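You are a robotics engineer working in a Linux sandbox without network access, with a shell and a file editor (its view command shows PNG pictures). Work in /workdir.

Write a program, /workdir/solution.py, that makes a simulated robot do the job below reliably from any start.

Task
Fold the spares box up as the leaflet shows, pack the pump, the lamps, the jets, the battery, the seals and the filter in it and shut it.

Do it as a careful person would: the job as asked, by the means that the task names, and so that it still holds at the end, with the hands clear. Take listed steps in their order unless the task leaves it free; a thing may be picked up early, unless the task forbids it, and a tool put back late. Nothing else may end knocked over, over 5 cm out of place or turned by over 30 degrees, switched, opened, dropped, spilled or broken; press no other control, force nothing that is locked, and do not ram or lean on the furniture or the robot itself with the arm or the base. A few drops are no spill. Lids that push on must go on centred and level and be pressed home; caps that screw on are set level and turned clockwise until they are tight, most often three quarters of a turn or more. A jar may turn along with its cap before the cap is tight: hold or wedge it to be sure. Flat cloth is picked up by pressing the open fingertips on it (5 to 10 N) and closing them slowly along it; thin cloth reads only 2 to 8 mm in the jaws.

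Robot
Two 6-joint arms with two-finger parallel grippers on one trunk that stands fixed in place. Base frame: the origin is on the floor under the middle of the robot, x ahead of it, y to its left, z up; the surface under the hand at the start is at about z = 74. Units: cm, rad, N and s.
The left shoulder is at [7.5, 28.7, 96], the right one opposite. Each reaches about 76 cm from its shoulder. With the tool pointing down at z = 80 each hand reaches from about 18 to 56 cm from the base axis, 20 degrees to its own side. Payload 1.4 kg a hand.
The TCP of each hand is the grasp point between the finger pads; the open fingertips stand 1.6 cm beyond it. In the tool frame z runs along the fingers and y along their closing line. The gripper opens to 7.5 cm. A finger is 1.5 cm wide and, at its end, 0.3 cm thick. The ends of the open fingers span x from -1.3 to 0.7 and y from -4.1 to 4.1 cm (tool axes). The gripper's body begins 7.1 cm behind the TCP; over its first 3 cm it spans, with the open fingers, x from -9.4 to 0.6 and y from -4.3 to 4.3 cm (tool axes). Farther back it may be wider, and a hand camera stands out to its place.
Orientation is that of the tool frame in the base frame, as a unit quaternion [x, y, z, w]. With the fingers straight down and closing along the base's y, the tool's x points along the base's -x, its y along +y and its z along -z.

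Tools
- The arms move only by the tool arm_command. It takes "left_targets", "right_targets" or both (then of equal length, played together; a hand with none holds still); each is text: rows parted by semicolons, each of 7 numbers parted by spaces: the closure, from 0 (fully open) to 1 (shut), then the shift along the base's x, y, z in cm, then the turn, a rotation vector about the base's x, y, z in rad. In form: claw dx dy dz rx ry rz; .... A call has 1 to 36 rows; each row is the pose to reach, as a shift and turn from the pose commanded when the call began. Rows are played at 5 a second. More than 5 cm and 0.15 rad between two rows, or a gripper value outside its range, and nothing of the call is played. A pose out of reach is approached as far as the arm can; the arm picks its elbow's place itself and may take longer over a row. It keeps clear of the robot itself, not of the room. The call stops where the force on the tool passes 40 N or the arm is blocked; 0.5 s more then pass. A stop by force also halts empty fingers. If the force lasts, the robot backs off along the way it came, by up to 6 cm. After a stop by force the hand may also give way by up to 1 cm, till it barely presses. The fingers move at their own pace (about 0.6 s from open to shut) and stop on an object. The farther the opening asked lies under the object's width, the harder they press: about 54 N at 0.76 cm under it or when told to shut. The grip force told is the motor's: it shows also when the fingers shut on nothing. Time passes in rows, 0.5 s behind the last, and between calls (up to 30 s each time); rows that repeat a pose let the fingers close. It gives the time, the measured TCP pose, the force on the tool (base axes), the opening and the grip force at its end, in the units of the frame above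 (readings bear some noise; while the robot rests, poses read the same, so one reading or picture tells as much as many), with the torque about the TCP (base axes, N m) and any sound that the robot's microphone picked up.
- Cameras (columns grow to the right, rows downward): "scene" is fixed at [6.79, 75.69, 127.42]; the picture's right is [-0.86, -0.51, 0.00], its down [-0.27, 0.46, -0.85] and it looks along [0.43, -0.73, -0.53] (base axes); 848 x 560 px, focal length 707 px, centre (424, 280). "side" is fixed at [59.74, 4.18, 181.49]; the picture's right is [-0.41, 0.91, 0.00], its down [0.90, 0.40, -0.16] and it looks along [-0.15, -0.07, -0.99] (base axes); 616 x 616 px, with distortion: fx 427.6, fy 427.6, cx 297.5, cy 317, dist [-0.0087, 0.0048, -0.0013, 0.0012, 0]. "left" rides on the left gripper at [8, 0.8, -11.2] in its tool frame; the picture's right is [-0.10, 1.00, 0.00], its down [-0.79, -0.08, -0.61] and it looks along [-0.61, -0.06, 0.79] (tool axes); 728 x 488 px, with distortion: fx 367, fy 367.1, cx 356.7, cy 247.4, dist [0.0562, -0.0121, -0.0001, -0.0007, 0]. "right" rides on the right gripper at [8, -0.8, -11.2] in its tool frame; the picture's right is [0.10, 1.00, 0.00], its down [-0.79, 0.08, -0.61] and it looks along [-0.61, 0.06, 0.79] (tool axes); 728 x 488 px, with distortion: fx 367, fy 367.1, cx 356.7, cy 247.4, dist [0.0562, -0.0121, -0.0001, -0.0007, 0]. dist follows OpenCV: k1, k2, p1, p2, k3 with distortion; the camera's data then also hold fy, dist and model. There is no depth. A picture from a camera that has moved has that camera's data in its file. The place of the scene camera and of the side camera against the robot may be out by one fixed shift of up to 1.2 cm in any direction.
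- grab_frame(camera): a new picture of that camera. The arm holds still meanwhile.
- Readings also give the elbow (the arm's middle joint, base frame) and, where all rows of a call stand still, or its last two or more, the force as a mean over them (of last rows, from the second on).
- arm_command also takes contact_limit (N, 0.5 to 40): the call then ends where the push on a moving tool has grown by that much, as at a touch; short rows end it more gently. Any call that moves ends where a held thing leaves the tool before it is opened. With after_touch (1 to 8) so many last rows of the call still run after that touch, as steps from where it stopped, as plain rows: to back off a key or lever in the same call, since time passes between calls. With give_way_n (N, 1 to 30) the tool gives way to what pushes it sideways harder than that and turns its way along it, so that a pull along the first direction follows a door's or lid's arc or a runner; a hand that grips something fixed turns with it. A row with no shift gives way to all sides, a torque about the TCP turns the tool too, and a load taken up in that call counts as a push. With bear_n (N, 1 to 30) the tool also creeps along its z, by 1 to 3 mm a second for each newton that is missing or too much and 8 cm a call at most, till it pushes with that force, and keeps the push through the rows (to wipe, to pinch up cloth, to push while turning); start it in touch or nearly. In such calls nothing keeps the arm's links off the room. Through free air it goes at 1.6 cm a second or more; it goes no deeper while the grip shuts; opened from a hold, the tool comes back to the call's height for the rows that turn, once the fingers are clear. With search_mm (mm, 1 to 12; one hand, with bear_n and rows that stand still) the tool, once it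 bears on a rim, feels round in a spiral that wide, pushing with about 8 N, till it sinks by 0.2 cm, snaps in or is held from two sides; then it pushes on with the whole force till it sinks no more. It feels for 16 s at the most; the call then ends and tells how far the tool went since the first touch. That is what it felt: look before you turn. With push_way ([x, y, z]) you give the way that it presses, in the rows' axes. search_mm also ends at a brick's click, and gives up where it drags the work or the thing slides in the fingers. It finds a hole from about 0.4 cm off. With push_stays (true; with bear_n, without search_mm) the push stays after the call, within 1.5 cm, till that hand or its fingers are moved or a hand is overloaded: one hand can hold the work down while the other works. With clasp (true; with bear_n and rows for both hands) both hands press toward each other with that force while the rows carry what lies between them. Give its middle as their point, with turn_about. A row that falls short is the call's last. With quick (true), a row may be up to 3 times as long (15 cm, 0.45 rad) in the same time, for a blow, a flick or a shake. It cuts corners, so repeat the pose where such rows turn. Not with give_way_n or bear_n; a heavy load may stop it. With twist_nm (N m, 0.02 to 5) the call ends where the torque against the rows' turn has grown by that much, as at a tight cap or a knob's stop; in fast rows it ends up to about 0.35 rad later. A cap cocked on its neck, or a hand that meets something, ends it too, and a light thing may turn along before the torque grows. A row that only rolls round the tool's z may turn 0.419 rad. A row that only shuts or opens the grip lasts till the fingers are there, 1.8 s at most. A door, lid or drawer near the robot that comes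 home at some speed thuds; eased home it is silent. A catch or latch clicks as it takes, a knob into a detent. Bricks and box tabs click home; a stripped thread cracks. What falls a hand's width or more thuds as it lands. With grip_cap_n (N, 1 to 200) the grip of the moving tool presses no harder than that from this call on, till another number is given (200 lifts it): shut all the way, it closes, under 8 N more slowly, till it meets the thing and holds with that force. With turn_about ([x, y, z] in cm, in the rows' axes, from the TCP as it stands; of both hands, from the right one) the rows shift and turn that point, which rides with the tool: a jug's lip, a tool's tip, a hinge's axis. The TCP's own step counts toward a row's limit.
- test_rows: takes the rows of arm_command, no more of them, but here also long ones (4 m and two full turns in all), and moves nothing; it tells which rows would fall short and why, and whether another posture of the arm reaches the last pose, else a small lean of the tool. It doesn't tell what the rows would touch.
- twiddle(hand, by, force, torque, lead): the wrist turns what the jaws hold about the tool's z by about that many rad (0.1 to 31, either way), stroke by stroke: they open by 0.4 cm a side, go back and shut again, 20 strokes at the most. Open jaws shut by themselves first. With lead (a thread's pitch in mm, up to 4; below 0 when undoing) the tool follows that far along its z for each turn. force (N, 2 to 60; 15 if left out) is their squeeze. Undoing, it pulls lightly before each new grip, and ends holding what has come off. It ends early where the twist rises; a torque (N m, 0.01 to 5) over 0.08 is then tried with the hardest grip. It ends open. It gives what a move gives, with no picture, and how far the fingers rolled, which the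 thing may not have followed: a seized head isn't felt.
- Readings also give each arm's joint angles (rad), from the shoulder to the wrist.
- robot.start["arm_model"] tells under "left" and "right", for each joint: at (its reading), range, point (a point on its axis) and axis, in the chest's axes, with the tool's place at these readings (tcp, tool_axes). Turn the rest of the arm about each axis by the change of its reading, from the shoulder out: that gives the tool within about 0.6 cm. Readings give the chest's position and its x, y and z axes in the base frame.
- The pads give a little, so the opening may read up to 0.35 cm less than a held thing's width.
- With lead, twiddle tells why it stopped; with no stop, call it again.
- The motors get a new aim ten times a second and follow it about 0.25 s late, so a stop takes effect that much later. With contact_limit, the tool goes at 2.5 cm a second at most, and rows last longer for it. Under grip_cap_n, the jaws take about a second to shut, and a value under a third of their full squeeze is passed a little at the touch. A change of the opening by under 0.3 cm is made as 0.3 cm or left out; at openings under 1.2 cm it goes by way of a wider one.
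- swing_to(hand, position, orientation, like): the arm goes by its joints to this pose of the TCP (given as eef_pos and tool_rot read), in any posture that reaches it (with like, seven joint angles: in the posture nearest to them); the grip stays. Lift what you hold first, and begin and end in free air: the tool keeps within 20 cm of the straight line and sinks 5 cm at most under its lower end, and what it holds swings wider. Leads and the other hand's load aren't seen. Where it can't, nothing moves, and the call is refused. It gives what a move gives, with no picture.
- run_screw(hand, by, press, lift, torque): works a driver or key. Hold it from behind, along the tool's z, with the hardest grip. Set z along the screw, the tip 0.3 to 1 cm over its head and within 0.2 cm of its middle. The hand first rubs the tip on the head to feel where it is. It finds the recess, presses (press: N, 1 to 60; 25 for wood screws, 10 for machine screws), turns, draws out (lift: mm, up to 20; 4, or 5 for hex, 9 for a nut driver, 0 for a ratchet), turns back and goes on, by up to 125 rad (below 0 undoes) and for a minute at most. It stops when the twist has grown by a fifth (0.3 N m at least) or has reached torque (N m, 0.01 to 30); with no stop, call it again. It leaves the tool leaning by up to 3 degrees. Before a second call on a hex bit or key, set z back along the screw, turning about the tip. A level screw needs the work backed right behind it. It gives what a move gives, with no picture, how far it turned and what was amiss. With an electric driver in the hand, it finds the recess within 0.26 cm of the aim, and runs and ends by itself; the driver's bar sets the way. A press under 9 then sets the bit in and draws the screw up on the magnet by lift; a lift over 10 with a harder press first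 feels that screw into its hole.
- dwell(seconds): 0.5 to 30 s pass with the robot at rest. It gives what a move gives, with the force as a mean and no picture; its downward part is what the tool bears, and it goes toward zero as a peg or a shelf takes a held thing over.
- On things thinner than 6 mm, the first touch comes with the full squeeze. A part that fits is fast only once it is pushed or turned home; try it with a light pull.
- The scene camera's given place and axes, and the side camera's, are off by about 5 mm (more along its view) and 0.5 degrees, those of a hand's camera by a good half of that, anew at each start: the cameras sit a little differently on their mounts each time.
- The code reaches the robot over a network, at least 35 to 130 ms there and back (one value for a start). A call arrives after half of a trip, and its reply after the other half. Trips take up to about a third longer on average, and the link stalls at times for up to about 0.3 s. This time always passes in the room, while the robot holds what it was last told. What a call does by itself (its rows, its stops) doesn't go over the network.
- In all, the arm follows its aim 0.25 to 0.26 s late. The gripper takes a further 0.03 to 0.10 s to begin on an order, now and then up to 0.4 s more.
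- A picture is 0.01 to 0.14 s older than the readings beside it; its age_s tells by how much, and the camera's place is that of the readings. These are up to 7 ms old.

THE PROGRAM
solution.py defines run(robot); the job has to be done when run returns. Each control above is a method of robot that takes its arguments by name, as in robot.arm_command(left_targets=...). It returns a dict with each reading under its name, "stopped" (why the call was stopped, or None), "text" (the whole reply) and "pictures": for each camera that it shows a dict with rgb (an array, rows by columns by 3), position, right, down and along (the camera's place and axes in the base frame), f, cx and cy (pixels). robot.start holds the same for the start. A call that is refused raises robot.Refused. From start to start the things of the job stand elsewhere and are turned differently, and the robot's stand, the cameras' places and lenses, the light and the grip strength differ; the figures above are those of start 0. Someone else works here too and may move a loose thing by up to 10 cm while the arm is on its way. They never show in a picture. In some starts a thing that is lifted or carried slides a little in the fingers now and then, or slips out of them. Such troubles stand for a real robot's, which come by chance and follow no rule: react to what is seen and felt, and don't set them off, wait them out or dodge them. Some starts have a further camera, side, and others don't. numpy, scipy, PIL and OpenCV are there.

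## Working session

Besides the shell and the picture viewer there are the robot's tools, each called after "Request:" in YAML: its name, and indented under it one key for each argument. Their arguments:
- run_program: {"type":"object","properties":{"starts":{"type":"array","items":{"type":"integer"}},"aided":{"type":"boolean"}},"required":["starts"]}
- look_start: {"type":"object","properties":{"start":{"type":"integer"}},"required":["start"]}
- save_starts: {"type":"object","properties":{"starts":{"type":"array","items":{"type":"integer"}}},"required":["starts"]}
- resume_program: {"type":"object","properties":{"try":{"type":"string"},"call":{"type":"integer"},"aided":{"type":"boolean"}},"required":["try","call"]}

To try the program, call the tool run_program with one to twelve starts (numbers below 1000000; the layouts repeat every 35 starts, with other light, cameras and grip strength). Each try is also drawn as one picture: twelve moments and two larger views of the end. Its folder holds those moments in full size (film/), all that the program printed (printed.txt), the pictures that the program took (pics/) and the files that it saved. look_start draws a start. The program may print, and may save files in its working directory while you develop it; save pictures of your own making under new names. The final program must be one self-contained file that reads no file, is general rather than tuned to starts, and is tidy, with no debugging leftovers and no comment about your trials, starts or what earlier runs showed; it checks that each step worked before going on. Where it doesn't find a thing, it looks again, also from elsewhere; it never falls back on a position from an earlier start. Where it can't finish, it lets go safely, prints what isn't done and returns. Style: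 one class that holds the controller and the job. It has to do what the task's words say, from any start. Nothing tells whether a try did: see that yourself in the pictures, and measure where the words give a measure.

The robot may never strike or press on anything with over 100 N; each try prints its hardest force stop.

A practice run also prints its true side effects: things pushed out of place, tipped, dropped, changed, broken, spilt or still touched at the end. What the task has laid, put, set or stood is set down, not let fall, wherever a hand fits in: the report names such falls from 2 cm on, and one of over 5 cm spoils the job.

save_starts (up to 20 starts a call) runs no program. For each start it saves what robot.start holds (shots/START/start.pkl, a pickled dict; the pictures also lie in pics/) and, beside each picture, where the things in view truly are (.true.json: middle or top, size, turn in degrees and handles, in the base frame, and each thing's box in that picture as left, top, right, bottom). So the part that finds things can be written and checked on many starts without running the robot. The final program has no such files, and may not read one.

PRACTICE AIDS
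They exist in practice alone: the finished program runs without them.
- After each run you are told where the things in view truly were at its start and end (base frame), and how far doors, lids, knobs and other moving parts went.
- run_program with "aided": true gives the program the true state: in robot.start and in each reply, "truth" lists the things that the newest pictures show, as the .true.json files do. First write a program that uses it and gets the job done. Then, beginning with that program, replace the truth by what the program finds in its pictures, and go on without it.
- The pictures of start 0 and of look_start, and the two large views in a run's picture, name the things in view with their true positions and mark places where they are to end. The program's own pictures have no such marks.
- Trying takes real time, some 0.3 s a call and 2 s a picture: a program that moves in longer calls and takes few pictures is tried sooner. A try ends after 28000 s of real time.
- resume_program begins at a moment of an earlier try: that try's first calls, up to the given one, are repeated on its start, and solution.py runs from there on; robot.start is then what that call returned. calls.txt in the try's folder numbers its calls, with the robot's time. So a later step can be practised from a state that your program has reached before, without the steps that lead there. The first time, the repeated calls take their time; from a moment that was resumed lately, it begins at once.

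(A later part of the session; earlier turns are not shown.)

```bash
cd /workdir; cat src/c_see.py src/d_things.py
```

```text
    # ---------------------------------------------------------------- pictures

    def camera_pose(self, picture):
        return self.mirrored(pose(picture["position"], rotation_of([picture["right"], picture["down"], picture["along"]])))

    def view(self, camera, picture=None):
        """A new picture, with the camera's true pose and a mask of what the robot doesn't hide."""
        if picture is None:
            picture = self.robot.grab_frame(camera=self.limb(camera))["pictures"][self.limb(camera)]
        smooth = gaussian_filter(np.asarray(picture["rgb"], np.float32), (0.7, 0.7, 0))
        view = {"camera": camera, "rgb": smooth, "fx": picture["f"], "fy": self.mirror * picture.get("fy", picture["f"]),
                "cx": picture["cx"], "cy": picture["cy"], "dist": picture.get("dist", np.zeros(5)) * np.array([1, 1, self.mirror, 1, 1]),
                "warm": smooth[..., 0] - smooth[..., 2], "light": smooth.mean(2),
                "tint": np.log((smooth[..., 0] + 6) / (smooth[..., 2] + 6)), "told": self.camera_pose(picture)}
        if camera in HANDS:
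            view["joints"] = self.solve(camera, view["told"] @ inverse(self.mount[camera]), self.joints(camera))[0]
        self.place(view)
        view["clear"] = self.unhidden(view)
        return view

    def place(self, view):
        camera = view["camera"]
        if camera in HANDS:
            view["pose"] = self.real(camera, view["joints"]) @ self.mount[camera] @ self.lens_error[camera]
        else:
            view["pose"] = view["told"] @ self.lens_error[camera]

    def unhidden(self, view):
        lumps = [cuboid((-6, 16.6), (-41, 41), (84, 92))]
        for hand in HANDS:
            own = hand == view["camera"]
            joints = view["joints"] if own else self.joints(hand)
            parts = gripper_parts(self.width(hand))
            lumps += [apply(self.real(hand, joints), part) for part in (parts[:-1] if own else parts)]
            _, points, axes = self.forward(hand, joints)
            links = [*points[:5], points[4] + 6 * axes[4] * self.chain[hand]["sense"] * self.mirror]
            ball = cuboid((-3, 3), (-3, 3), (-3, 3))
            lumps += [np.vstack([a + ball, b + ball]) for a, b in zip(links, links[1:]) if not own]
        hidden = np.zeros(view["light"].shape, np.uint8)
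        for lump in lumps:
            points = (lump[:, None, None] + np.linspace(0, 1, 5)[:, None] * (lump[None] - lump[:, None])[:, :, None])
            points = points.reshape(-1, 3)
            points = points[apply(inverse(view["pose"]), points)[:, 2] > 1.0]
            if len(points) > 2:
                pixels = np.clip(project(view, points), -3000, 3000).astype(np.int32)
                cv2.fillConvexPoly(hidden, cv2.convexHull(pixels), 1)
        hidden = cv2.dilate(hidden, np.ones((11, 11) if view["camera"] in HANDS else (5, 5)))
        return (hidden == 0).astype(np.float32)

    def lens_shift(self, view):
        """How far a hand camera sits from its given place, by the outline of the open fingers."""
        hand, half = view["camera"], self.width(view["camera"]) / 2
        z = np.linspace(-3.5, 1.0, 10)
        thick = np.array([1.77, 1.57, 1.35, 1.15, 0.94, 0.76, 0.67, 0.58, 0.47, 0.39])
        deep = np.array([4.08, 3.68, 3.35, 3.03, 2.71, 2.44, 2.16, 1.76, 1.41, 0.9])
        lines = np.array([np.stack(np.broadcast_arrays(x, s * (half + y), z), 1)
                          for s in (1, -1) for x, y in ((0.6, thick), (-deep, 0))])
        level = np.log(view["light"] + 10)

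        def seen(shift):
            return project({**view, "pose": self.mount[hand] @ pose(shift)}, lines)

        shift = np.zeros(3)
        for reach in (20, 10, 4):
            pixels = seen(shift)
            normals = np.gradient(pixels, axis=1)[..., ::-1] * (1, -1)
            normals *= np.sign(normals * (pixels - pixels[[1, 0, 3, 2]]))[..., :1] / np.linalg.norm(normals, axis=2)[..., None]
            offsets = np.arange(-reach - 2, reach + 2.1, 0.5)
            values = sample(level, (pixels[:, :, None] + offsets[:, None] * normals[:, :, None]).reshape(40, -1, 2))
            found, height = peak(values[:, 4:] - values[:, :-4], offsets[2:-2])
            shift = least_squares(
                lambda x: np.r_[(((seen(x) - pixels) * normals).sum(2).ravel() - found)[height > 0.1] * 4 / reach, x / 0.4],
                shift, loss="soft_l1").x
        return shift

    # ---------------------------------------------------------------- the box in pictures

    def covered(self, frames, eye, points, margin):
        """For each point: whether card lies before it, and whether its ray meets card at all."""
        before, met = np.zeros(len(points), bool), np.zeros(len(points), bool)
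        for name, frame in frames.items():
            back = inverse(frame)
            start, ends = apply(back, eye), apply(back, points)
            rise = ends[:, 2] - start[2]
            share = (CARD / 2 - start[2]) / np.where(abs(rise) < 1e-9, 1e-9, rise)
            hit = within(PANELS[name][3], start + share[:, None] * (ends - start), margin) & (share > 0)
            met |= hit
            before |= hit & ((1 - share) * np.linalg.norm(ends - start, axis=1) > 0.25)
        return before, met

    def outline(self, view, box, folds, panels=None):
        """The edges of the box, or of some of its panels, that this view should show."""
        frames = panel_frames(box, folds)
        stack = np.array(list(frames.values()))[EDGES[:, 0].astype(int)]
        eye = view["pose"][:3, 3]
        middle = np.einsum("nij,nj->ni", stack[:, :3], np.c_[EDGES[:, 1:3], np.tile((CARD / 2, 1), (len(EDGES), 1))])
        outward = np.einsum("nij,nj->ni", stack[:, :3, :2], EDGES[:, 3:5])
        rays = (eye - middle) / np.linalg.norm(eye - middle, axis=1)[:, None]
        facing = (rays * stack[:, :3, 2]).sum(1)
        crease = EDGES[:, 5].astype(int)
        bend = np.where(crease >= 0, np.array([folds[name] for name in CREASES])[crease], 0.0)
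        lit = (crease == -1) & ((rays * outward).sum(1) > 0) & (outward[:, 2] > 0.5)
        points = middle + (np.sign(facing) * np.where(lit, -0.5, 1) * CARD / 2)[:, None] * stack[:, :3, 2]
        points -= (np.sign(facing) * CARD / 2 * np.tan(np.radians(np.clip(bend, 0, 100) / 2)))[:, None] * outward
        pixels = project(view, points)
        along = project(view, points + 0.05 * np.cross(outward, stack[:, :3, 2])) - pixels
        normals = np.c_[along[:, 1], -along[:, 0]] / (np.linalg.norm(along, axis=1)[:, None] + 1e-9)
        normals *= np.sign((normals * (project(view, points + 0.05 * outward) - pixels)).sum(1))[:, None]
        keep = (abs(facing) > 0.13) & ((crease < 0) | (bend > 35)) & (sample(view["clear"], pixels) > 0.99)
        keep &= (apply(inverse(view["pose"]), points)[:, 2] > 3) & (True if panels is None else panels[EDGES[:, 0].astype(int)])
        keep[keep] = ~self.covered(frames, eye, (points + lit[:, None] * 0.25 * outward)[keep], 0.1)[0]
        sideways = outward - (outward * rays).sum(1)[:, None] * rays
        beside = points + 0.55 * sideways / np.linalg.norm(sideways, axis=1)[:, None]
        free = ~self.covered(frames, eye, beside[keep], 0.0)[1] | (crease[keep] == -2)
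        return {"panel": EDGES[keep, 0].astype(int), "local": np.einsum("nji,nj->ni", stack[keep, :3, :3], points[keep] - stack[keep, :3, 3]),
                "pixels": pixels[keep], "normals": normals[keep], "free": free, "cut": crease[keep] < 0,
                "slot": crease[keep] == -2}

    def edge_strength(self, view, edges, reach):
        """How much each place along the edges' normals looks like the end of a card face."""
        offsets = np.arange(-reach - 3, reach + 3.1, 0.5)
        line = edges["pixels"][:, None] + offsets[:, None] * edges["normals"][:, None]
        warm, light, tint, clear = (sample(view[key], line) for key in ("warm", "light", "tint", "clear"))
        inner, outer = slice(4, -8), slice(8, -4)
        drop = (warm[:, inner] - warm[:, outer]) / (np.maximum(warm[:, :-12], 0) + 15)
        change = (light[:, inner] - light[:, outer]) / (light[:, :-12] + 15)
        shade = np.where(edges["cut"][:, None], np.maximum(change, -0.7 * change), abs(change))
        strength = np.where(edges["free"][:, None], drop, 2 * shade)
        strength *= (tint[:, :-12] > 0.22) & (clear[:, :-12] > 0.99) & (clear[:, 12:] > 0.99)
        return strength, offsets[6:-6]

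    def fit_box(self, views, box, folds, box_spread, fold_spread, view_spread, reaches, panels=None):
        """Fit the box's pose, its creases and the views' poses to the edges in the pictures.

        The spreads tell how far each may be off. Returns the box, the folds, the information
        matrix of all unknowns and the share of the expected edges that were found."""
        size = 6 + len(CREASES)
        spread = np.r_[box_spread, np.radians([fold_spread.get(name, 1.0) for name in CREASES]),
                       np.concatenate([view_spread(view) for view in views])]
        total, folds = np.zeros(len(spread)), dict(folds)
        for reach in reaches:
            found = []
            for view in views:
                edges = self.outline(view, box, folds, panels)
                near = reach if view["camera"] in HANDS else max(2, round(reach / 3))
                strength, offsets = self.edge_strength(view, edges, near)
                offset, height = peak(np.minimum(strength, 0.6 + 0.1 * strength) * (1 - 0.3 * (offsets / near) ** 2), offsets)
                edges["targets"] = edges["pixels"] + offset[:, None] * edges["normals"]
                edges["trust"] = np.where(edges["free"], 1.0 * (height > 0.2), 0.35 * (height > 0.13))
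                edges["trust"] *= ~edges["slot"] | (reach <= 5)
                edges["scale"] = max(0.6, near / 5)
                found.append(edges)
            for _ in range(3):
                frames = panel_frames(box, folds)
                stack = np.array(list(frames.values()))
                pivots = np.array([apply(frames[name], (*PANELS[name][1], CARD / 2)) for name in CREASES])
                axes = np.array([frames[name][:3, :2] @ PANELS[name][2] for name in CREASES])
                normal, pull, hits, expected = np.diag(spread ** -2.0), total / spread ** 2, 0, 1
                for k, (view, edges) in enumerate(zip(views, found)):
                    frame = stack[edges["panel"]]
                    points = np.einsum("nij,nj->ni", frame[:, :3, :3], edges["local"]) + frame[:, :3, 3]
                    pixels = project(view, points)
                    miss = ((pixels - edges["targets"]) * edges["normals"]).sum(1)
                    grade = np.stack([((project(view, points + 0.01 * axis) - pixels) * edges["normals"]).sum(1) / 0.01
                                      for axis in np.eye(3)], 1)
                    slope = np.zeros((len(points), len(spread)))
                    slope[:, :6] = np.c_[grade, np.cross(points - box[:3, 3], grade)]
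                    slope[:, 6:size] = (np.cross(axes, points[:, None] - pivots) * grade[:, None]).sum(2) * CARRIES[edges["panel"]]
                    slope[:, size + 6 * k:size + 6 * k + 6] = -np.c_[grade, np.cross(points - self.pivot(view), grade)]
                    weight = edges["trust"] / (1 + (miss / edges["scale"]) ** 2) / (2.5 * edges["scale"]) ** 2
                    normal += slope.T @ (slope * weight[:, None])
                    pull += slope.T @ (weight * miss)
                    hits += (edges["free"] & (edges["trust"] > 0) & (abs(miss) < 1.5)).sum()
                    expected += edges["free"].sum()
                step = -np.linalg.solve(normal, pull)
                total += step
                box = about(box[:3, 3], step[:6]) @ box
                folds = {name: folds[name] + np.degrees(step[6 + k]) for k, name in enumerate(CREASES)}
                for k, view in enumerate(views):
                    view["pose"] = about(self.pivot(view), step[size + 6 * k:size + 6 * k + 6]) @ view["pose"]
        return {"box": box, "folds": folds, "information": normal, "share": hits / expected, "hits": hits}

    def pivot(self, view):
        """The point about which a view's pose is least sure to turn: a hand's TCP, or the camera."""
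        if view["camera"] in HANDS:
            return (view["pose"] @ inverse(self.mount[view["camera"]]))[:3, 3]
        return view["pose"][:3, 3]

    # ---------------------------------------------------------------- finding the blank, calibration

    def top_view(self, view, key, grid):
        pixels = project(view, grid)
        seen = (sample(view["clear"], pixels) > 0.99) & (apply(inverse(view["pose"]), grid)[..., 2] > 1)
        return sample(view[key], pixels), seen

    def find_box(self, views, yaws):
        """The box's rough pose: its shape, as each camera would see it, is slid and turned over the card-coloured places."""
        cell = 0.75
        grid = table_grid(np.arange(-15, 105, cell), np.arange(-75, 75, cell), TABLE + CARD)
        span = np.arange(-49, 50) * cell
        votes = []
        for view in views:
            tint, seen = self.top_view(view, "tint", grid)
            votes.append((seen * np.clip((tint - 0.27) / 0.12, -1, 1) * (tint < 0.95)).astype(np.float32))
        flat = max(map(abs, self.folds.values())) < 5
        best = (-np.inf, None)
        for yaw in yaws:
            frames = panel_frames(pose(self.box[:3, 3], rot("z", yaw)), self.folds)
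            points = table_grid(span, span, CARD).reshape(-1, 3) + self.box[:3, 3]
            scores = 0
            for view, vote in [(views[0], sum(votes))] if flat else zip(views, votes):
                shape = self.covered(frames, view["pose"][:3, 3], points, 0.2)[1].reshape(99, 99).astype(np.float32)
                scores = scores + cv2.matchTemplate(vote, shape, cv2.TM_CCORR)
            i, j = np.unravel_index(scores.argmax(), scores.shape)
            if scores[i, j] > best[0]:
                best = (scores[i, j], pose(grid[i + 49, j + 49] - (0, 0, CARD), rot("z", yaw)))
        return best[1] if best[0] * cell ** 2 > 250 else None

    def scan_folds(self, views, box, folds, name):
        """The angles of a crease, and of the creases that go with it, that agree best with the pictures."""
        coarse = np.arange(0, 97, 6.0)
        options = {"front": [{"front": a, "top": b, "inner": b} for a in coarse for b in coarse],
                   "back": [{"back": a, "lid": b} for a in coarse for b in coarse]}
        options = options.get(name, [{name: a} for a in np.arange(0, 124, 3.0)])
        moved = CARRIES[:, CREASES.index(name)]
        scores = np.array([-0.02 * sum(abs(angle - folds[key]) for key, angle in option.items()) for option in options])

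        def parts(option, wanted):
            return {key: frame for (key, frame), taken in zip(panel_frames(box, {**folds, **option}).items(), wanted) if taken}

        for view in views:
            eye = view["pose"][:3, 3]
            crease = apply(parts({}, moved)[name], (*PANELS[name][1], 0))
< truncated lines 235-245 >
...rength.max(1, initial=0), 0, 0.45) - 0.17).sum()
        return options[scores.argmax()]

    def track(self, views, unsure):
        """Fit the box to new views. unsure names the creases that have just been worked."""
        def doubt(view):
            return np.repeat((0.3, 0.01) if view["camera"] in HANDS else (0.03, 0.0004), 3)

        def fit(box, folds, reaches, loose, panels):
            spread = {name: 6.0 if name in loose else 3.0 for name in CREASES}
            return self.fit_box(views, box, folds, (1.5, 1.5, 0.02, 0.001, 0.001, 0.08), spread, doubt, reaches, panels)

        sure = ~CARRIES[:, [CREASES.index(name) for name in unsure]].any(1)
        result = fit(self.box, self.folds, (45, 30, 18, 10, 5), (), sure)
        if result["share"] < 0.5:
            poses = [view["pose"] for view in views]
            for view in views:
                self.place(view)
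            box = self.find_box(views, heading(self.box) + np.arange(-48, 49, 4))
            second = result if box is None else fit(box, self.folds, (30, 18, 10, 5), (), sure)
            if second["hits"] > result["hits"]:
                result = second
            else:
                for view, frame in zip(views, poses):
                    view["pose"] = frame
        folds, loose = result["folds"], {}
        for name in unsure:
            loose.update(self.scan_folds(views, result["box"], {**folds, **loose}, name))
        return fit(result["box"], {**folds, **loose}, (18, 10, 5, 3) if len(loose) > len(unsure) else (10, 5, 3), loose, None)

    def look(self, hand, *unsure):
        """Measure the box, its creases, and where this hand truly is beside it."""
        self.take_stock(hand)
        for attempt in range(3):
            self.drift[hand] = np.eye(4)
            views = [self.view(camera) for camera in (hand, *self.fixed[:attempt + 1])]
            told = views[0]["pose"]
            fit = self.track(views, unsure)
            if fit["share"] > 0.35 and fit["hits"] > 40:
                self.box, self.folds = pose((*fit["box"][:2, 3], TABLE), rot("z", heading(fit["box"]))), fit["folds"]
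                self.drift[hand], self.watcher = views[0]["pose"] @ inverse(told), hand
                return views
            self.move(hand, self.above(hand, self.aim(hand), 8) if attempt == 0 else self.overlook(hand))
        raise Unfinished("the box can't be made out")

    def overlook(self, hand, height=25):
        """A pose from which a hand's camera sees the box."""
        way = 1 if hand == "right" else -1
        return pose((np.clip(self.box[0, 3] - 2, 34, 40), -14 * way + 6, TABLE + height), rot("z", 55 * way) @ DOWN)

    def locate_view(self, view):
        """A view's pose against the flat blank, with its information matrix, or None."""
        for search in (False, True):
            box = self.find_box([view], heading(self.box) + np.arange(-12, 13, 3)) if search else self.box
            if box is not None:
                moved = dict(view)
                fit = self.fit_box([moved], box, self.folds, np.full(6, 1e-5), dict.fromkeys(CREASES, 0.01),
                                   lambda _: np.repeat((1.5, 0.06), 3), (60, 45, 30, 20, 12, 7, 4, 3, 3))
                if fit["share"] > 0.6 and fit["hits"] > 50:
                    return {**moved, "in box": inverse(box) @ moved["pose"], "information": fit["information"][-6:, -6:]}
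        return None

    def calibrate(self, sightings):
        """Find the arms' and the fixed cameras' errors, and the blank's pose, from views of the blank."""
        spread = np.r_[5, 5, 0.2, np.tile(np.r_[np.full(6, 0.03), 0.02, 0.02, 0.03], 2),
                       np.tile([0.9, 0.9, 0.9, 0.008, 0.008, 0.008], len(self.fixed))]
        first = self.box
        for hand in HANDS:
            self.drift[hand] = np.eye(4)
        roots = []
        for view in sightings:
            play = np.r_[np.full(3, 0.12), np.full(3, 0.004)] if view["camera"] in HANDS else np.full(6, 1e-4)
            roots.append(np.linalg.cholesky(np.linalg.inv(np.linalg.inv(view["information"]) + np.diag(play ** 2))).T)

        def residuals(x):
            self.box = about(first[:3, 3], np.r_[x[:2], 0, 0, 0, x[2]]) @ first
            for k, hand in enumerate(HANDS):
                self.arm_error[hand] = x[3 + 9 * k:12 + 9 * k]
            for k, camera in enumerate(self.fixed):
                self.lens_error[camera] = about(np.zeros(3), x[21 + 6 * k:27 + 6 * k])
            result = [x / spread]
            for view, root in zip(sightings, roots):
                self.place(view)
                measured = {**view, "pose": self.box @ view["in box"]}
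                result.append(root @ np.r_[self.pivot(measured) - self.pivot(view), gap(measured["pose"], view["pose"])[3:]])
            return np.concatenate(result)

        best = least_squares(residuals, np.zeros(len(spread)), x_scale=spread, loss="soft_l1", f_scale=2.0, max_nfev=12)
        return residuals(best.x)[len(spread):].reshape(-1, 6)

    def survey_poses(self, hand):
        """Poses of many kinds from which a hand's camera sees the blank and the table beside it."""
        way = 1 if hand == "right" else -1
        middle = np.clip(apply(self.box, (-3, 5, 0)), (34, -5, TABLE), (39, 5, TABLE))
        stances = [(0, -8, 18, 0, 0), (0, -8, 12, 40, 0), (2, -2, 9, 90, 0), (8, -5, 9, 80, 25), (-3, -3, 9, 50, 25),
                   (-2, -5, 9, 0, 0), (0, -18, 9, 90, 0), (12, -26, 14, 50, 25), (2, -38, 16, 55, 0)]
        poses = [pose(middle + (x, way * y, z), rot("z", way * turn) @ rot("y", -lean) @ DOWN) for x, y, z, turn, lean in stances]
        return [target for target in poses if self.reaches(hand, target)]

    def find_blank(self):
        self.move_both({hand: [0, self.home(hand)] for hand in HANDS})
        for hand in (None, *HANDS):
            if hand:
                self.move(hand, self.overlook(hand))
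            box = self.find_box([self.view(camera) for camera in (*HANDS, *self.fixed)], np.arange(0, 360, 4))
            if hand:
                self.park(hand)
            if box is not None:
                self.box = box
                return
        raise Unfinished("the blank isn't to be seen")

    def survey(self):
        """Find the blank, the table and the cartons, and set the arms and cameras right by the blank."""
        self.find_blank()
        if abs(heading(self.box)) > 90:
            self.swap_sides()
        for _ in range(3):
            views = [self.view(camera) for camera in (*self.fixed, *HANDS)]
            first = self.locate_view(views[0])
            for hand in HANDS:
                for target in self.survey_poses(hand):
                    self.move(hand, target)
                    views.append(self.view(hand))
                self.park(hand)
                shifts = [self.lens_shift(view) for view in views if view["camera"] == hand]
                self.lens_error[hand] = pose(np.median(shifts, 0))
            last = self.locate_view(self.view("scene"))
            if first and last and np.linalg.norm(apply(last["in box"] @ inverse(first["in box"]), (0, 0, 0))) < 1.0:
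                sightings = [sighting for sighting in map(self.locate_view, views) if sighting]
                if all(sum(sighting["camera"] == hand for sighting in sightings) >= 4 for hand in HANDS):
                    break
            self.find_blank()
        else:
            raise Unfinished("the blank can't be measured")
        self.calibrate(sightings)
        for view in views:
            self.place(view)
        self.table = self.find_table(views)
        self.note_cartons(views)

    # ---------------------------------------------------------------- the table and the cartons in pictures

    def laid_flat(self, view, grid):
        """The logarithm of a picture's colours at the points of a grid, and which of them it shows."""
        pixels = project(view, grid).astype(np.float32)
        seen = (cv2.remap(view["clear"], pixels, None, cv2.INTER_LINEAR) > 0.99) & (apply(inverse(view["pose"]), grid)[..., 2] > 1)
        return np.log(cv2.remap(view["rgb"], pixels, None, cv2.INTER_LINEAR) + 6), seen

    def find_table(self, views):
        """The table's front edge and its two ends: the first straight lines on the way out from the blank."""
        xs, ys = np.arange(14, 60, 0.4), np.arange(-72, 72, 0.4)
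        steps = [[], []]
        for view in views:
            colour, seen = self.laid_flat(view, table_grid(xs, ys, TABLE))
            seen &= cv2.dilate((colour[..., 0] - colour[..., 2] > 0.2).astype(np.uint8), np.ones((5, 5))) == 0
            for axis in (0, 1):
                step = np.linalg.norm(np.roll(colour, 1, axis) - np.roll(colour, -1, axis), axis=2)
                step = cv2.dilate(step, np.ones((3, 1) if axis == 0 else (1, 3)))
                steps[axis].append(np.where(np.roll(seen, 2, axis) & np.roll(seen, -2, axis), step > 0.13, np.nan))

        def first(places, marks):
            count = np.isfinite(marks).sum(0)
            ends = np.flatnonzero((count < 15) | (np.nansum(marks, 0) > 0.55 * count))
            return places[ends[0] if len(ends) else -1]

        near = xs < self.box[0, 3] + 5
        front = first(xs[near][::-1], np.hstack(steps[0]).T[np.tile(abs(ys) < 50, len(views))][:, near][:, ::-1])
        marks = np.vstack([step[xs > front + 2] for step in steps[1]])
        return front - 0.7, first(ys[ys < -35][::-1], marks[:, ys < -35][:, ::-1]), first(ys[ys > 35], marks[:, ys > 35])

    def patches(self, view, name):
        """The patches of a carton's colour over the table: their points, and which of these border on something hidden."""
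        if "grid" not in view:
            front, right, left = self.table
            view["grid"] = table_grid(np.arange(front, 86, 0.16), np.arange(right - 1, left + 1, 0.16), TABLE + 1.5)
            colour, view["seen"] = self.laid_flat(view, view["grid"])
            chroma, level = colour[..., ::2] - colour[..., 1:2], colour.mean(2)
            grey = view["seen"] & (np.linalg.norm(chroma, axis=2) < 0.2)
            grey &= abs(level - np.percentile(level[grey], 35)) < 0.3 if grey.sum() > 100 else True
            white, usual = (np.median(chroma[grey], 0), np.median(level[grey])) if grey.sum() > 100 else (0, level.mean())
            weight, total = (cv2.blur(cv2.blur((grey * x).astype(np.float32), (75, 75)), (75, 75)) for x in (1, level - usual))
            view["chroma"], view["level"] = chroma - white, level - usual - total / (weight + 0.02)
        hue, strength = CARTONS[name][1], np.linalg.norm(view["chroma"], axis=2)
        if hue is None:
            mask = (strength < 0.17) & (view["level"] > 0.36)
        else:
            mask = (view["chroma"] @ unit(hue) > 0.972 * strength) & (strength > 0.38 * np.linalg.norm(hue) - 0.06)
        mask = cv2.morphologyEx((mask & view["seen"]).astype(np.uint8), cv2.MORPH_CLOSE, np.ones((5, 5)))
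        count, labels, stats, _ = cv2.connectedComponentsWithStats(cv2.morphologyEx(mask, cv2.MORPH_OPEN, np.ones((4, 4))))
        cut = cv2.dilate((~view["seen"]).astype(np.uint8), np.ones((7, 7))) > 0
        return [(view["grid"][labels == k], cut[labels == k]) for k in range(1, count) if 3.5 < stats[k, 4] * 0.16 ** 2 < 70]

    def fit_carton(self, view, name, points, cut, size):
        """The pose of a carton of this size whose outline fits a patch, and the misfit."""
        eye, corners = view["pose"][:3, 3], block(size)
        angles = np.arange(32) * np.pi / 16
        ways = np.array([np.cos(angles), np.sin(angles), 0 * angles])
        whole = ~cut[(points @ ways).argmax(0)]
        reach = (points @ ways).max(0) + 0.05

        def placed(x):
            frame = pose((*x[:2], TABLE), rot("z", x[2]))
            return shifted(frame, (0, 0, CARD * self.in_box(frame)))

        def misses(x):
            rays = apply(placed(x), corners) - eye
            extent = (eye + rays * (points[0, 2] - eye[2]) / rays[:, 2:]) @ ways
            top, outer = extent[1::2].max(0), extent.max(0)
            likely = top if CARTONS[name][1] is None else outer
            miss = reach - np.clip(reach, top, outer) + 0.25 * (reach - likely)
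            return np.where(whole, miss, np.maximum(miss, 0))

        fits = [least_squares(misses, np.r_[points.mean(0)[:2], yaw], loss="soft_l1", f_scale=0.15, x_scale=(1, 1, 25), max_nfev=15)
                for yaw in (0, 45, 90, 135)]
        best = min(fits, key=lambda fit: fit.cost)
        return placed(best.x), np.sqrt(np.mean(best.fun ** 2)) + 0.5 * (1 - whole.mean())

    def spot(self, view, name):
        """A carton as one view shows it, lying flat or on its edge, or None."""
        length, width, height = CARTONS[name][0]
        found = []
        for points, cut in self.patches(view, name):
            for size, odd in (((length, width, height), 0.0), ((length, height, width), 0.15)):
                frame, misfit = self.fit_carton(view, name, points, cut, size)
                found.append({"pose": frame, "size": size, "misfit": misfit + odd})
                if misfit < 0.2 or misfit > 1.5:
                    break
        best = min(found, key=lambda carton: carton["misfit"], default=None)
        return best if best and best["misfit"] < 0.7 else None

    def in_box(self, frame):
        x, y, _ = apply(inverse(self.box), frame[:3, 3])
        return bool(self.folds["front"] > 60 and abs(x) < 10 and abs(y) < 7.6)

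    def note_cartons(self, views, names=CARTONS):
        """Take over where these views show the cartons; tells which were seen."""
        seen = set()
        for name in names:
            found = [(carton["misfit"] + np.linalg.norm(gap(view["pose"], carton["pose"])[:3]) / 300, carton)
                     for view in views for carton in [self.spot(view, name)] if carton]
            if found:
                doubt, carton = min(found, key=lambda entry: entry[0])
                if doubt < 0.65:
                    self.cartons[name] = carton
                    seen.add(name)
        return seen

    def search(self, name):
        """Look for a carton with the fixed cameras, then with each hand's from several places."""
        for hand in HANDS:
            self.park(hand)
        if self.note_cartons([self.view(camera) for camera in (*self.fixed, *HANDS)], [name]):
            return
        last = self.cartons[name]["pose"][1, 3] if name in self.cartons else 0
        for hand in HANDS if last > 0 else HANDS[::-1]:
            way = 1 if hand == "left" else -1
            for x, y, turn, lean in ((36, 46, 0, 0), (54, 44, 0, 25), (54, 20, -10, 30), (36, 16, -30, 0), (40, 34, -80, 0)):
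                self.travel(hand, pose((x, way * y, TABLE + 22), rot("z", way * turn) @ rot("y", -lean) @ DOWN), 0)
                if self.note_cartons([self.view(hand)], [name]):
                    return self.park(hand)
            self.park(hand)
        raise Unfinished(f"the {name} isn't to be seen")
```

```bash
cd /workdir; sed -n 1,290p src/e_fold.py
```

```text
    # ---------------------------------------------------------------- placing and holding the box

    def hinge(self, name, along, **folds):
        """A crease's frame: x leads out over the flat panel, y along the crease, z off the parent."""
        parent, point, axis, _ = PANELS[name]
        axis, up = np.array([*axis, 0.0]), np.array([0, 0, 1.0])
        origin = np.array([*point, CARD / 2]) + along * abs(axis)
        return panel_frames(self.box, {**self.folds, **folds})[parent] @ pose(origin, np.c_[np.cross(up, axis), -axis, up])

    def edge(self, name, hinge, along):
        """Where a flap's free edge is in a crease's frame."""
        _, point, axis, outline = PANELS[name]
        outward = np.array([-axis[1], axis[0]])
        length = ((np.array(outline) - point) @ outward).max()
        place = (*(point + length * outward + along * np.abs(axis)), CARD / 2)
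        return apply(inverse(hinge) @ panel_frames(self.box, self.folds)[name], place)

    def station(self, work):
        """Where the box is to stand for a piece of work: within reach, and with the place of work on the table."""
        inset, nearest, farthest = STATIONS[work]
        return pose((np.clip(self.table[0] + inset, nearest, farthest), 0, TABLE), rot("z", -5))

    def bring(self, work):
        for _ in range(6):
            goal = self.station(work)
            if (abs(gap(self.box, goal)[[0, 1, 5]]) < (1.8, 3.0, 0.11)).all():
                return
            if self.folds["front"] > 80:
                self.carry(["front"], 0, goal)
            elif max(self.folds["side", 1], self.folds["side", -1]) > 65:
                self.carry([("side", side) for side in (-1, 1) if self.folds["side", side] > 65], -2, goal)
            else:
                self.slide(goal)
        raise Unfinished("the box doesn't get to where it can be worked on")

    def end_grips(self, hand, boxes):
        """Poses, for each pose of the blank, in which shut fingertips stand on the table at one of its ends."""
        def grip(box, x, lean):
            return box @ pose((x, y, 0), rot("y", -lean) @ DOWN, TIP + (0.6, 0, 0.1))

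        y, limit = (33.5, 7) if hand == "left" else (-19.45, 3)
        for x in np.array([0, -0.5, 0.5, -1, 1]) * limit:
            leans = [next((lean for lean in (10, 20, 30, 39, 46) if self.reaches(hand, grip(box, x, lean))
                           and self.reaches(hand, shifted(grip(box, x, lean), box[:3, 1] * np.sign(y) * 2))), None)
                     for box in (boxes[0], boxes[-1])]
            if all(leans) and apply(boxes[0], (x, y, 0))[0] > self.table[0] + 2.5:
                return [grip(box, x, lean) for box, lean in zip(boxes, np.linspace(*leans, len(boxes)))]
        raise Unfinished(f"the {hand} hand can't reach the end of the blank")

    def slide(self, goal):
        """Clasp the flat blank by its two ends and slide it to goal."""
        for _ in range(4):
            first = self.box
            for hand, way in (("left", 1), ("right", -1)):
                self.travel(hand, self.above(hand, shifted(self.end_grips(hand, [self.box])[0], way * 1.5 * self.box[:3, 1]), 5), 0.97)
            self.look("right")
            if np.linalg.norm(gap(self.box, first) * (1, 1, 1, 0, 0, 30)) < 2:
                break
        count = 8 + int(np.linalg.norm(gap(goal, self.box) * (1, 1, 1, 0, 0, 30)))
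        boxes = [blend(self.box, goal, share) for share in np.linspace(0, 1, count)]
        down, along, away = {}, {}, {}
        for hand, way in (("left", 1), ("right", -1)):
            grips = self.end_grips(hand, boxes)
            outside = shifted(grips[0], way * 1.5 * self.box[:3, 1])
            drag = np.clip(gap(grips[-1], grips[0])[:3], -2, 2)
            down[hand] = [self.above(hand, outside, 1.5), shifted(outside, (0, 0, -0.2))]
            along[hand] = [(shifted(grip, (0, 0, -0.2)), (0, 0, -1.5) - way * 5 * box[:3, 1] + drag * (k > 0))
                           for k, (grip, box) in enumerate(zip(grips, boxes))]
            clear = shifted(grips[-1], way * 1.0 * goal[:3, 1])
            away[hand] = [clear, self.above(hand, clear, 8)]
        self.move_both(down, step=1.5)
        self.move_both({hand: path[:1] for hand, path in along.items()}, step=1.0)
        self.move_both({hand: path[1:] for hand, path in along.items()})
        for _ in range(2):
            short = {hand: gap(along[hand][-1][0], self.real(hand))[:3] @ goal[:3, 0] for hand in HANDS}
            if max(map(abs, short.values())) > 0.6:
                self.move_both({hand: [(shifted(self.aim(hand), short[hand] * goal[:3, 0]), self.push[hand])] for hand in HANDS}, step=1)
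        self.move_both(away, step=2)
        self.box = goal
        self.park("left")
        self.travel("right", self.overlook("right", 12), 0)
        self.look("right")

    def gripping(self, hinge, grip, angle, reach):
        """The pose of a hand that pinches a flap from its free edge, the fingertips so far from the crease."""
        return hinge @ pose((0, 0, 0), rot("y", 90 - angle)) @ pose((0, 0, reach), grip, TIP)

    def wall_grip(self, names, along, moves):
        """A pose from which the right hand can pinch one of these standing walls and follow the box's moves."""
        for lean in LEANS:
            for name in names:
                for flip in (1, -1):
                    hinge = self.hinge(name, along) @ pose((-0.35 * (name == "front"), 0, 0))
                    grip = self.gripping(hinge, across(flip, lean), 90, 2.3)
                    if all(self.reaches("right", move @ grip) for move in moves):
                        return grip
        raise Unfinished("the right hand can't reach a wall")

    def pinch(self, hand, grip):
        """Come down astride a wall and shut the fingers on it; tells whether they hold it."""
        self.travel(hand, self.above(hand, grip, 4.5), 0.25, grip)
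        self.move(hand, 1, grip_cap_n=200)
        return 0.08 < self.width(hand) < 1.4

    def release(self, hand, grip):
        self.move(hand, grip, 0.35, grip, grip, grip, self.above(hand, grip, 7))

    def carry(self, names, along, goal):
        """Slide the box to goal by one of its walls."""
        def plan():
            return self.wall_grip(names, along, [blend(self.box, goal, share) @ inverse(self.box) for share in (0, 0.5, 1)]),

        grip, = self.prepare("right", None, plan)
        if self.pinch("right", grip):
            grip, self.box = goal @ inverse(self.box) @ grip, goal
            self.move("right", grip, step=2)
            self.settle("right", grip, 0.5, (1, 1, 0))
        self.release("right", self.aim("right"))
        self.look("right")

    def prepare(self, hand, work, plan, hold=None):
        """Have the box at its station, held if need be, and a hand over the first pose of a plan made on a fresh look."""
        for attempt in range(6):
            if work:
                self.bring(work)
            if hold:
                hold()
            else:
                self.park(OTHER[hand])
            result = plan()
            over = self.above(hand, result[0], 7)
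            if self.watcher == hand and np.linalg.norm(gap(self.aim(hand), over) * np.repeat((1, 10 * (attempt < 2)), 3)) < 6.5:
                return result
            self.travel(hand, over, min(self.closure[hand], 0.3))
            self.look(hand)
        raise Unfinished("the box doesn't stay in its place")

    def pin(self, hand, spot, force):
        """Pin the box to the table with shut fingers; spot is their pose and force their push, in the box frame."""
        for _ in range(4):
            miss = abs(apply(inverse(self.box) @ self.real(hand), TIP) - apply(spot, TIP))
            if (miss < (2, 1.2, 0.8)).all() and self.push[hand].any():
                return
            if (miss > (2, 0.5, 0.6)).any():
                self.travel(hand, self.above(hand, self.box @ spot, 4), 0.97)
                self.look(hand)
                self.travel(hand, self.above(hand, self.box @ spot, 1.2), 0.97)
                self.settle(hand, self.above(hand, self.box @ spot, 1.2))
            self.move(hand, self.box @ shifted(spot, (0, 0, -0.3)), (self.box @ spot, self.box[:3, :3] @ force), step=1.2)
        raise Unfinished("the box can't be held")

    def hold_flat(self, x, y, force):
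        """Hold the blank down with the left hand at a place that lies on the table."""
        place = (max(x, self.table[0] + 4 - self.box[0, 3]), y, CARD)
        turn = self.bearing("left", apply(self.box, place)) - heading(self.box)
        self.pin("left", pose(place, rot("z", turn) @ rot("y", -25) @ DOWN, TIP + (0.6, 0, 0.1)), (0, 0, -force))

    def hold_wall(self, force=14):
        """Hold the box down by its front wall with the right hand, which leans out of the way."""
        self.pin("right", pose((0, -7.7, 5.62), rot("x", 45) @ DOWN, TIP + (0, -0.3, 0.1)), (0, 2, -force))

    # ---------------------------------------------------------------- the sides, the wings and the ears

    def straddle(self, hinge, grip, foot, roll, width, press=0.0, lift=0.0):
        """The pose and push of a hand whose inner fingertip stands on a flap's parent, foot from the crease."""
        inward = np.array([0, -np.sign(grip[0, 1]) * width / 2, 0])
        target = hinge @ pose((-foot, 0, CARD / 2), rot("y", -roll) @ grip, TIP + inward)
        arm, down = target[:3, :3] @ inward, -hinge[:3, 2]
        return target, np.r_[(press - lift) * down, np.cross(arm, (press + lift) * down)]

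    def best_straddle(self, hand, hinge, foot, width, first, last):
        """The first pose and the grip with which a hand rolls farthest from first toward last, and how far."""
        def fits(grip, roll):
            return self.reaches(hand, self.straddle(hinge, grip, foot, roll, width)[0])

        best = (-np.inf, None, None)
        for lean in LEANS:
            for grip in (across(1, lean), across(-1, lean)):
                if last - 0.6 * lean > best[0] and fits(grip, first):
                    rolls = np.arange(last, max(first, best[0] + 0.6 * lean), -2)
                    roll = next((roll for roll in rolls if fits(grip, roll) and fits(grip, (first + roll) / 2)), None)
                    best = best if roll is None else (roll - 0.6 * lean, grip, roll)
        if best[1] is None:
            raise Unfinished(f"the {hand} hand can't reach the crease")
        return self.straddle(hinge, best[1], foot, first, width)[0], *best[1:]

    def land(self, hand, stance, width, height):
        """Set the fingertips down on the work from a little above it."""
        self.travel(hand, shifted(stance[0], (0, 0, height)), 1 - width / OPENING)
        self.settle(hand, shifted(stance[0], (0, 0, height)), axes=(1, 1, 0))
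        aimed = shifted(stance[0], (apply(self.aim(hand), TIP) - apply(stance[0], TIP)) * (1, 1, 0))
        self.move(hand, shifted(aimed, (0, 0, -0.5)), (aimed, stance[1]), step=1.2)

    def pry(self, hand, name, along, work):
        """Raise a low flap: squeeze it between its crease and its free edge, and roll the hand."""
        def plan():
            hinge = self.hinge(name, along)
            edge = self.edge(name, hinge, along)
            return *self.best_straddle(hand, hinge, 0, edge[0] - 0.25, -3.3, 46), hinge, edge

        def at(*stance):
            return self.straddle(hinge, grip, 0, *stance)

        _, grip, roll, hinge, edge = self.prepare(hand, work, plan)
        wide = edge[0] + 0.9
        self.land(hand, at(-3.3, wide, 18, -6), wide, 2 + edge[2])
        self.move(hand, 1, at(-3.3, edge[0] - 0.25, 18, -6), step=1, grip_cap_n=14)
        self.rest(0.6)
        span = self.width(hand)
        if span > edge[0] - 1.2 and not self.move(hand, at(0, span, 22), at(5, span, 25, 3), at(roll, span, 23, 3), step=1):
            self.rest(2.5)
        self.move(hand, 1 - wide / OPENING, at(roll / 2, wide, 6), at(0, wide)[0], self.above(hand, at(0, wide)[0], 7))
        self.folds[name] += 18
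        self.look(hand, name)

    def crease(self, hand, name, along, work, top):
        """Fold a half raised flap over to top: the inner fingertip stands on the parent while the fingers close."""
        def plan():
            hinge = self.hinge(name, along)
            edge = self.edge(name, hinge, along)
            foot = min(5.2, 6.9 - edge[0])
            return *self.best_straddle(hand, hinge, foot, 5, 0, 38), hinge, edge, foot

        def at(*stance):
            return self.straddle(hinge, grip, foot, *stance)

        _, grip, roll, hinge, edge, foot = self.prepare(hand, work, plan)
        span = foot + max(edge[0], 0.3)
        wide, last = min(OPENING, span + 1.2), foot * np.sin(np.radians(top)) / np.sin(np.radians(top - roll))
        self.land(hand, at(0, wide, 12), wide, 1.5 + edge[2])
        path = [1 - span / OPENING, at(0, span, 16)]
        for share in np.linspace(0, 1, 11)[1:]:
            width = span + share * (last - span)
            path += [1 - width / OPENING, at(roll * share ** 0.7, width, 16 - 3 * share, -6 * share)]
        self.move(hand, *path, step=1.0, grip_cap_n=200)
        self.rest(SETTING)
        wide = foot + 1.2
        self.move(hand, 1 - wide / OPENING, at(roll / 2, wide, 6), at(0, wide)[0], self.above(hand, at(0, wide)[0], 8))
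        self.folds[name] = min(88, self.folds[name] + 30)
        self.look(hand, name)

    def raise_flap(self, name):
        """Work a side or a wing until it stands upright by itself."""
        hand, along, top = ("right", -4, 158) if name[0] == "side" else ("left", 22.5, 160)
        work, wanted = ("far " if name[1] > 0 else "near ") + name[0], 86
        for _ in range(9):
            before = self.folds[name]
            if before < 33:
                self.pry(hand, name, along, work)
            else:
                self.crease(hand, name, along, work, top)
            if before > 55 and self.folds[name] >= wanted:
                return
            wanted -= 2 * (before > 55)
        raise Unfinished(f"a {name[0]} doesn't stay up")

    def ear_grip(self, name, flip, angle):
        """The pose of a hand that pinches an ear from above."""
        end, side = (-1 if name[0] == "front ear" else 1), name[1]
        swing = pose((side * 10.15, end * 7.83, 0), rot("z", end * side * angle))
        return self.box @ swing @ pose((0, end * (4.5 if flip * end < 0 else 3.8), 3.2), rot("z", 90 * flip) @ DOWN, TIP)

    def ear_swing(self, hand, name):
        """The pose astride an ear, and the grip and the angles with which the wrist swings it farthest."""
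        swings = []
        for flip in (1, -1):
            for first in self.folds[name] + np.array([0, 15, 30]):
                angles = np.linspace(first, 153, 13)
                count = next((k for k, angle in enumerate(angles) if not self.reaches(hand, self.ear_grip(name, flip, angle))), 13)
                if count > 1:
                    swings.append((angles[count - 1] - 0.1 * first, flip, list(angles[:count])))
        if not swings:
            raise Unfinished(f"the {hand} hand can't reach a {name[0]}")
        _, flip, angles = max(swings)
        first = self.ear_grip(name, flip, angles[0])
        middle = apply(panel_frames(self.box, self.folds)[name], (name[1] * 14.2, PANELS[name][3][2][1], CARD / 2))
        return shifted(first, (middle - apply(first, TIP)) * (1, 1, 0)), flip, angles

    def fold_ear(self, name):
        """Pinch an ear, swing it far into the box and let it spring back square."""
        hand, work, hold = "left", "back ear", self.hold_wall
        if name[0] == "front ear":
            hand, work, hold = "right", "far side" if name[1] > 0 else "near side", lambda: self.hold_flat(0, 18, 12)
        for _ in range(4):
            astride, flip, angles = self.prepare(hand, work, lambda: self.ear_swing(hand, name), hold)
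            arc = [self.ear_grip(name, flip, angle) for angle in angles]
            self.travel(hand, self.above(hand, astride, 4), 0.3, astride)
            self.move(hand, 1, arc[0], 1, grip_cap_n=200)
            if 0.08 < self.width(hand) < 0.7:
```

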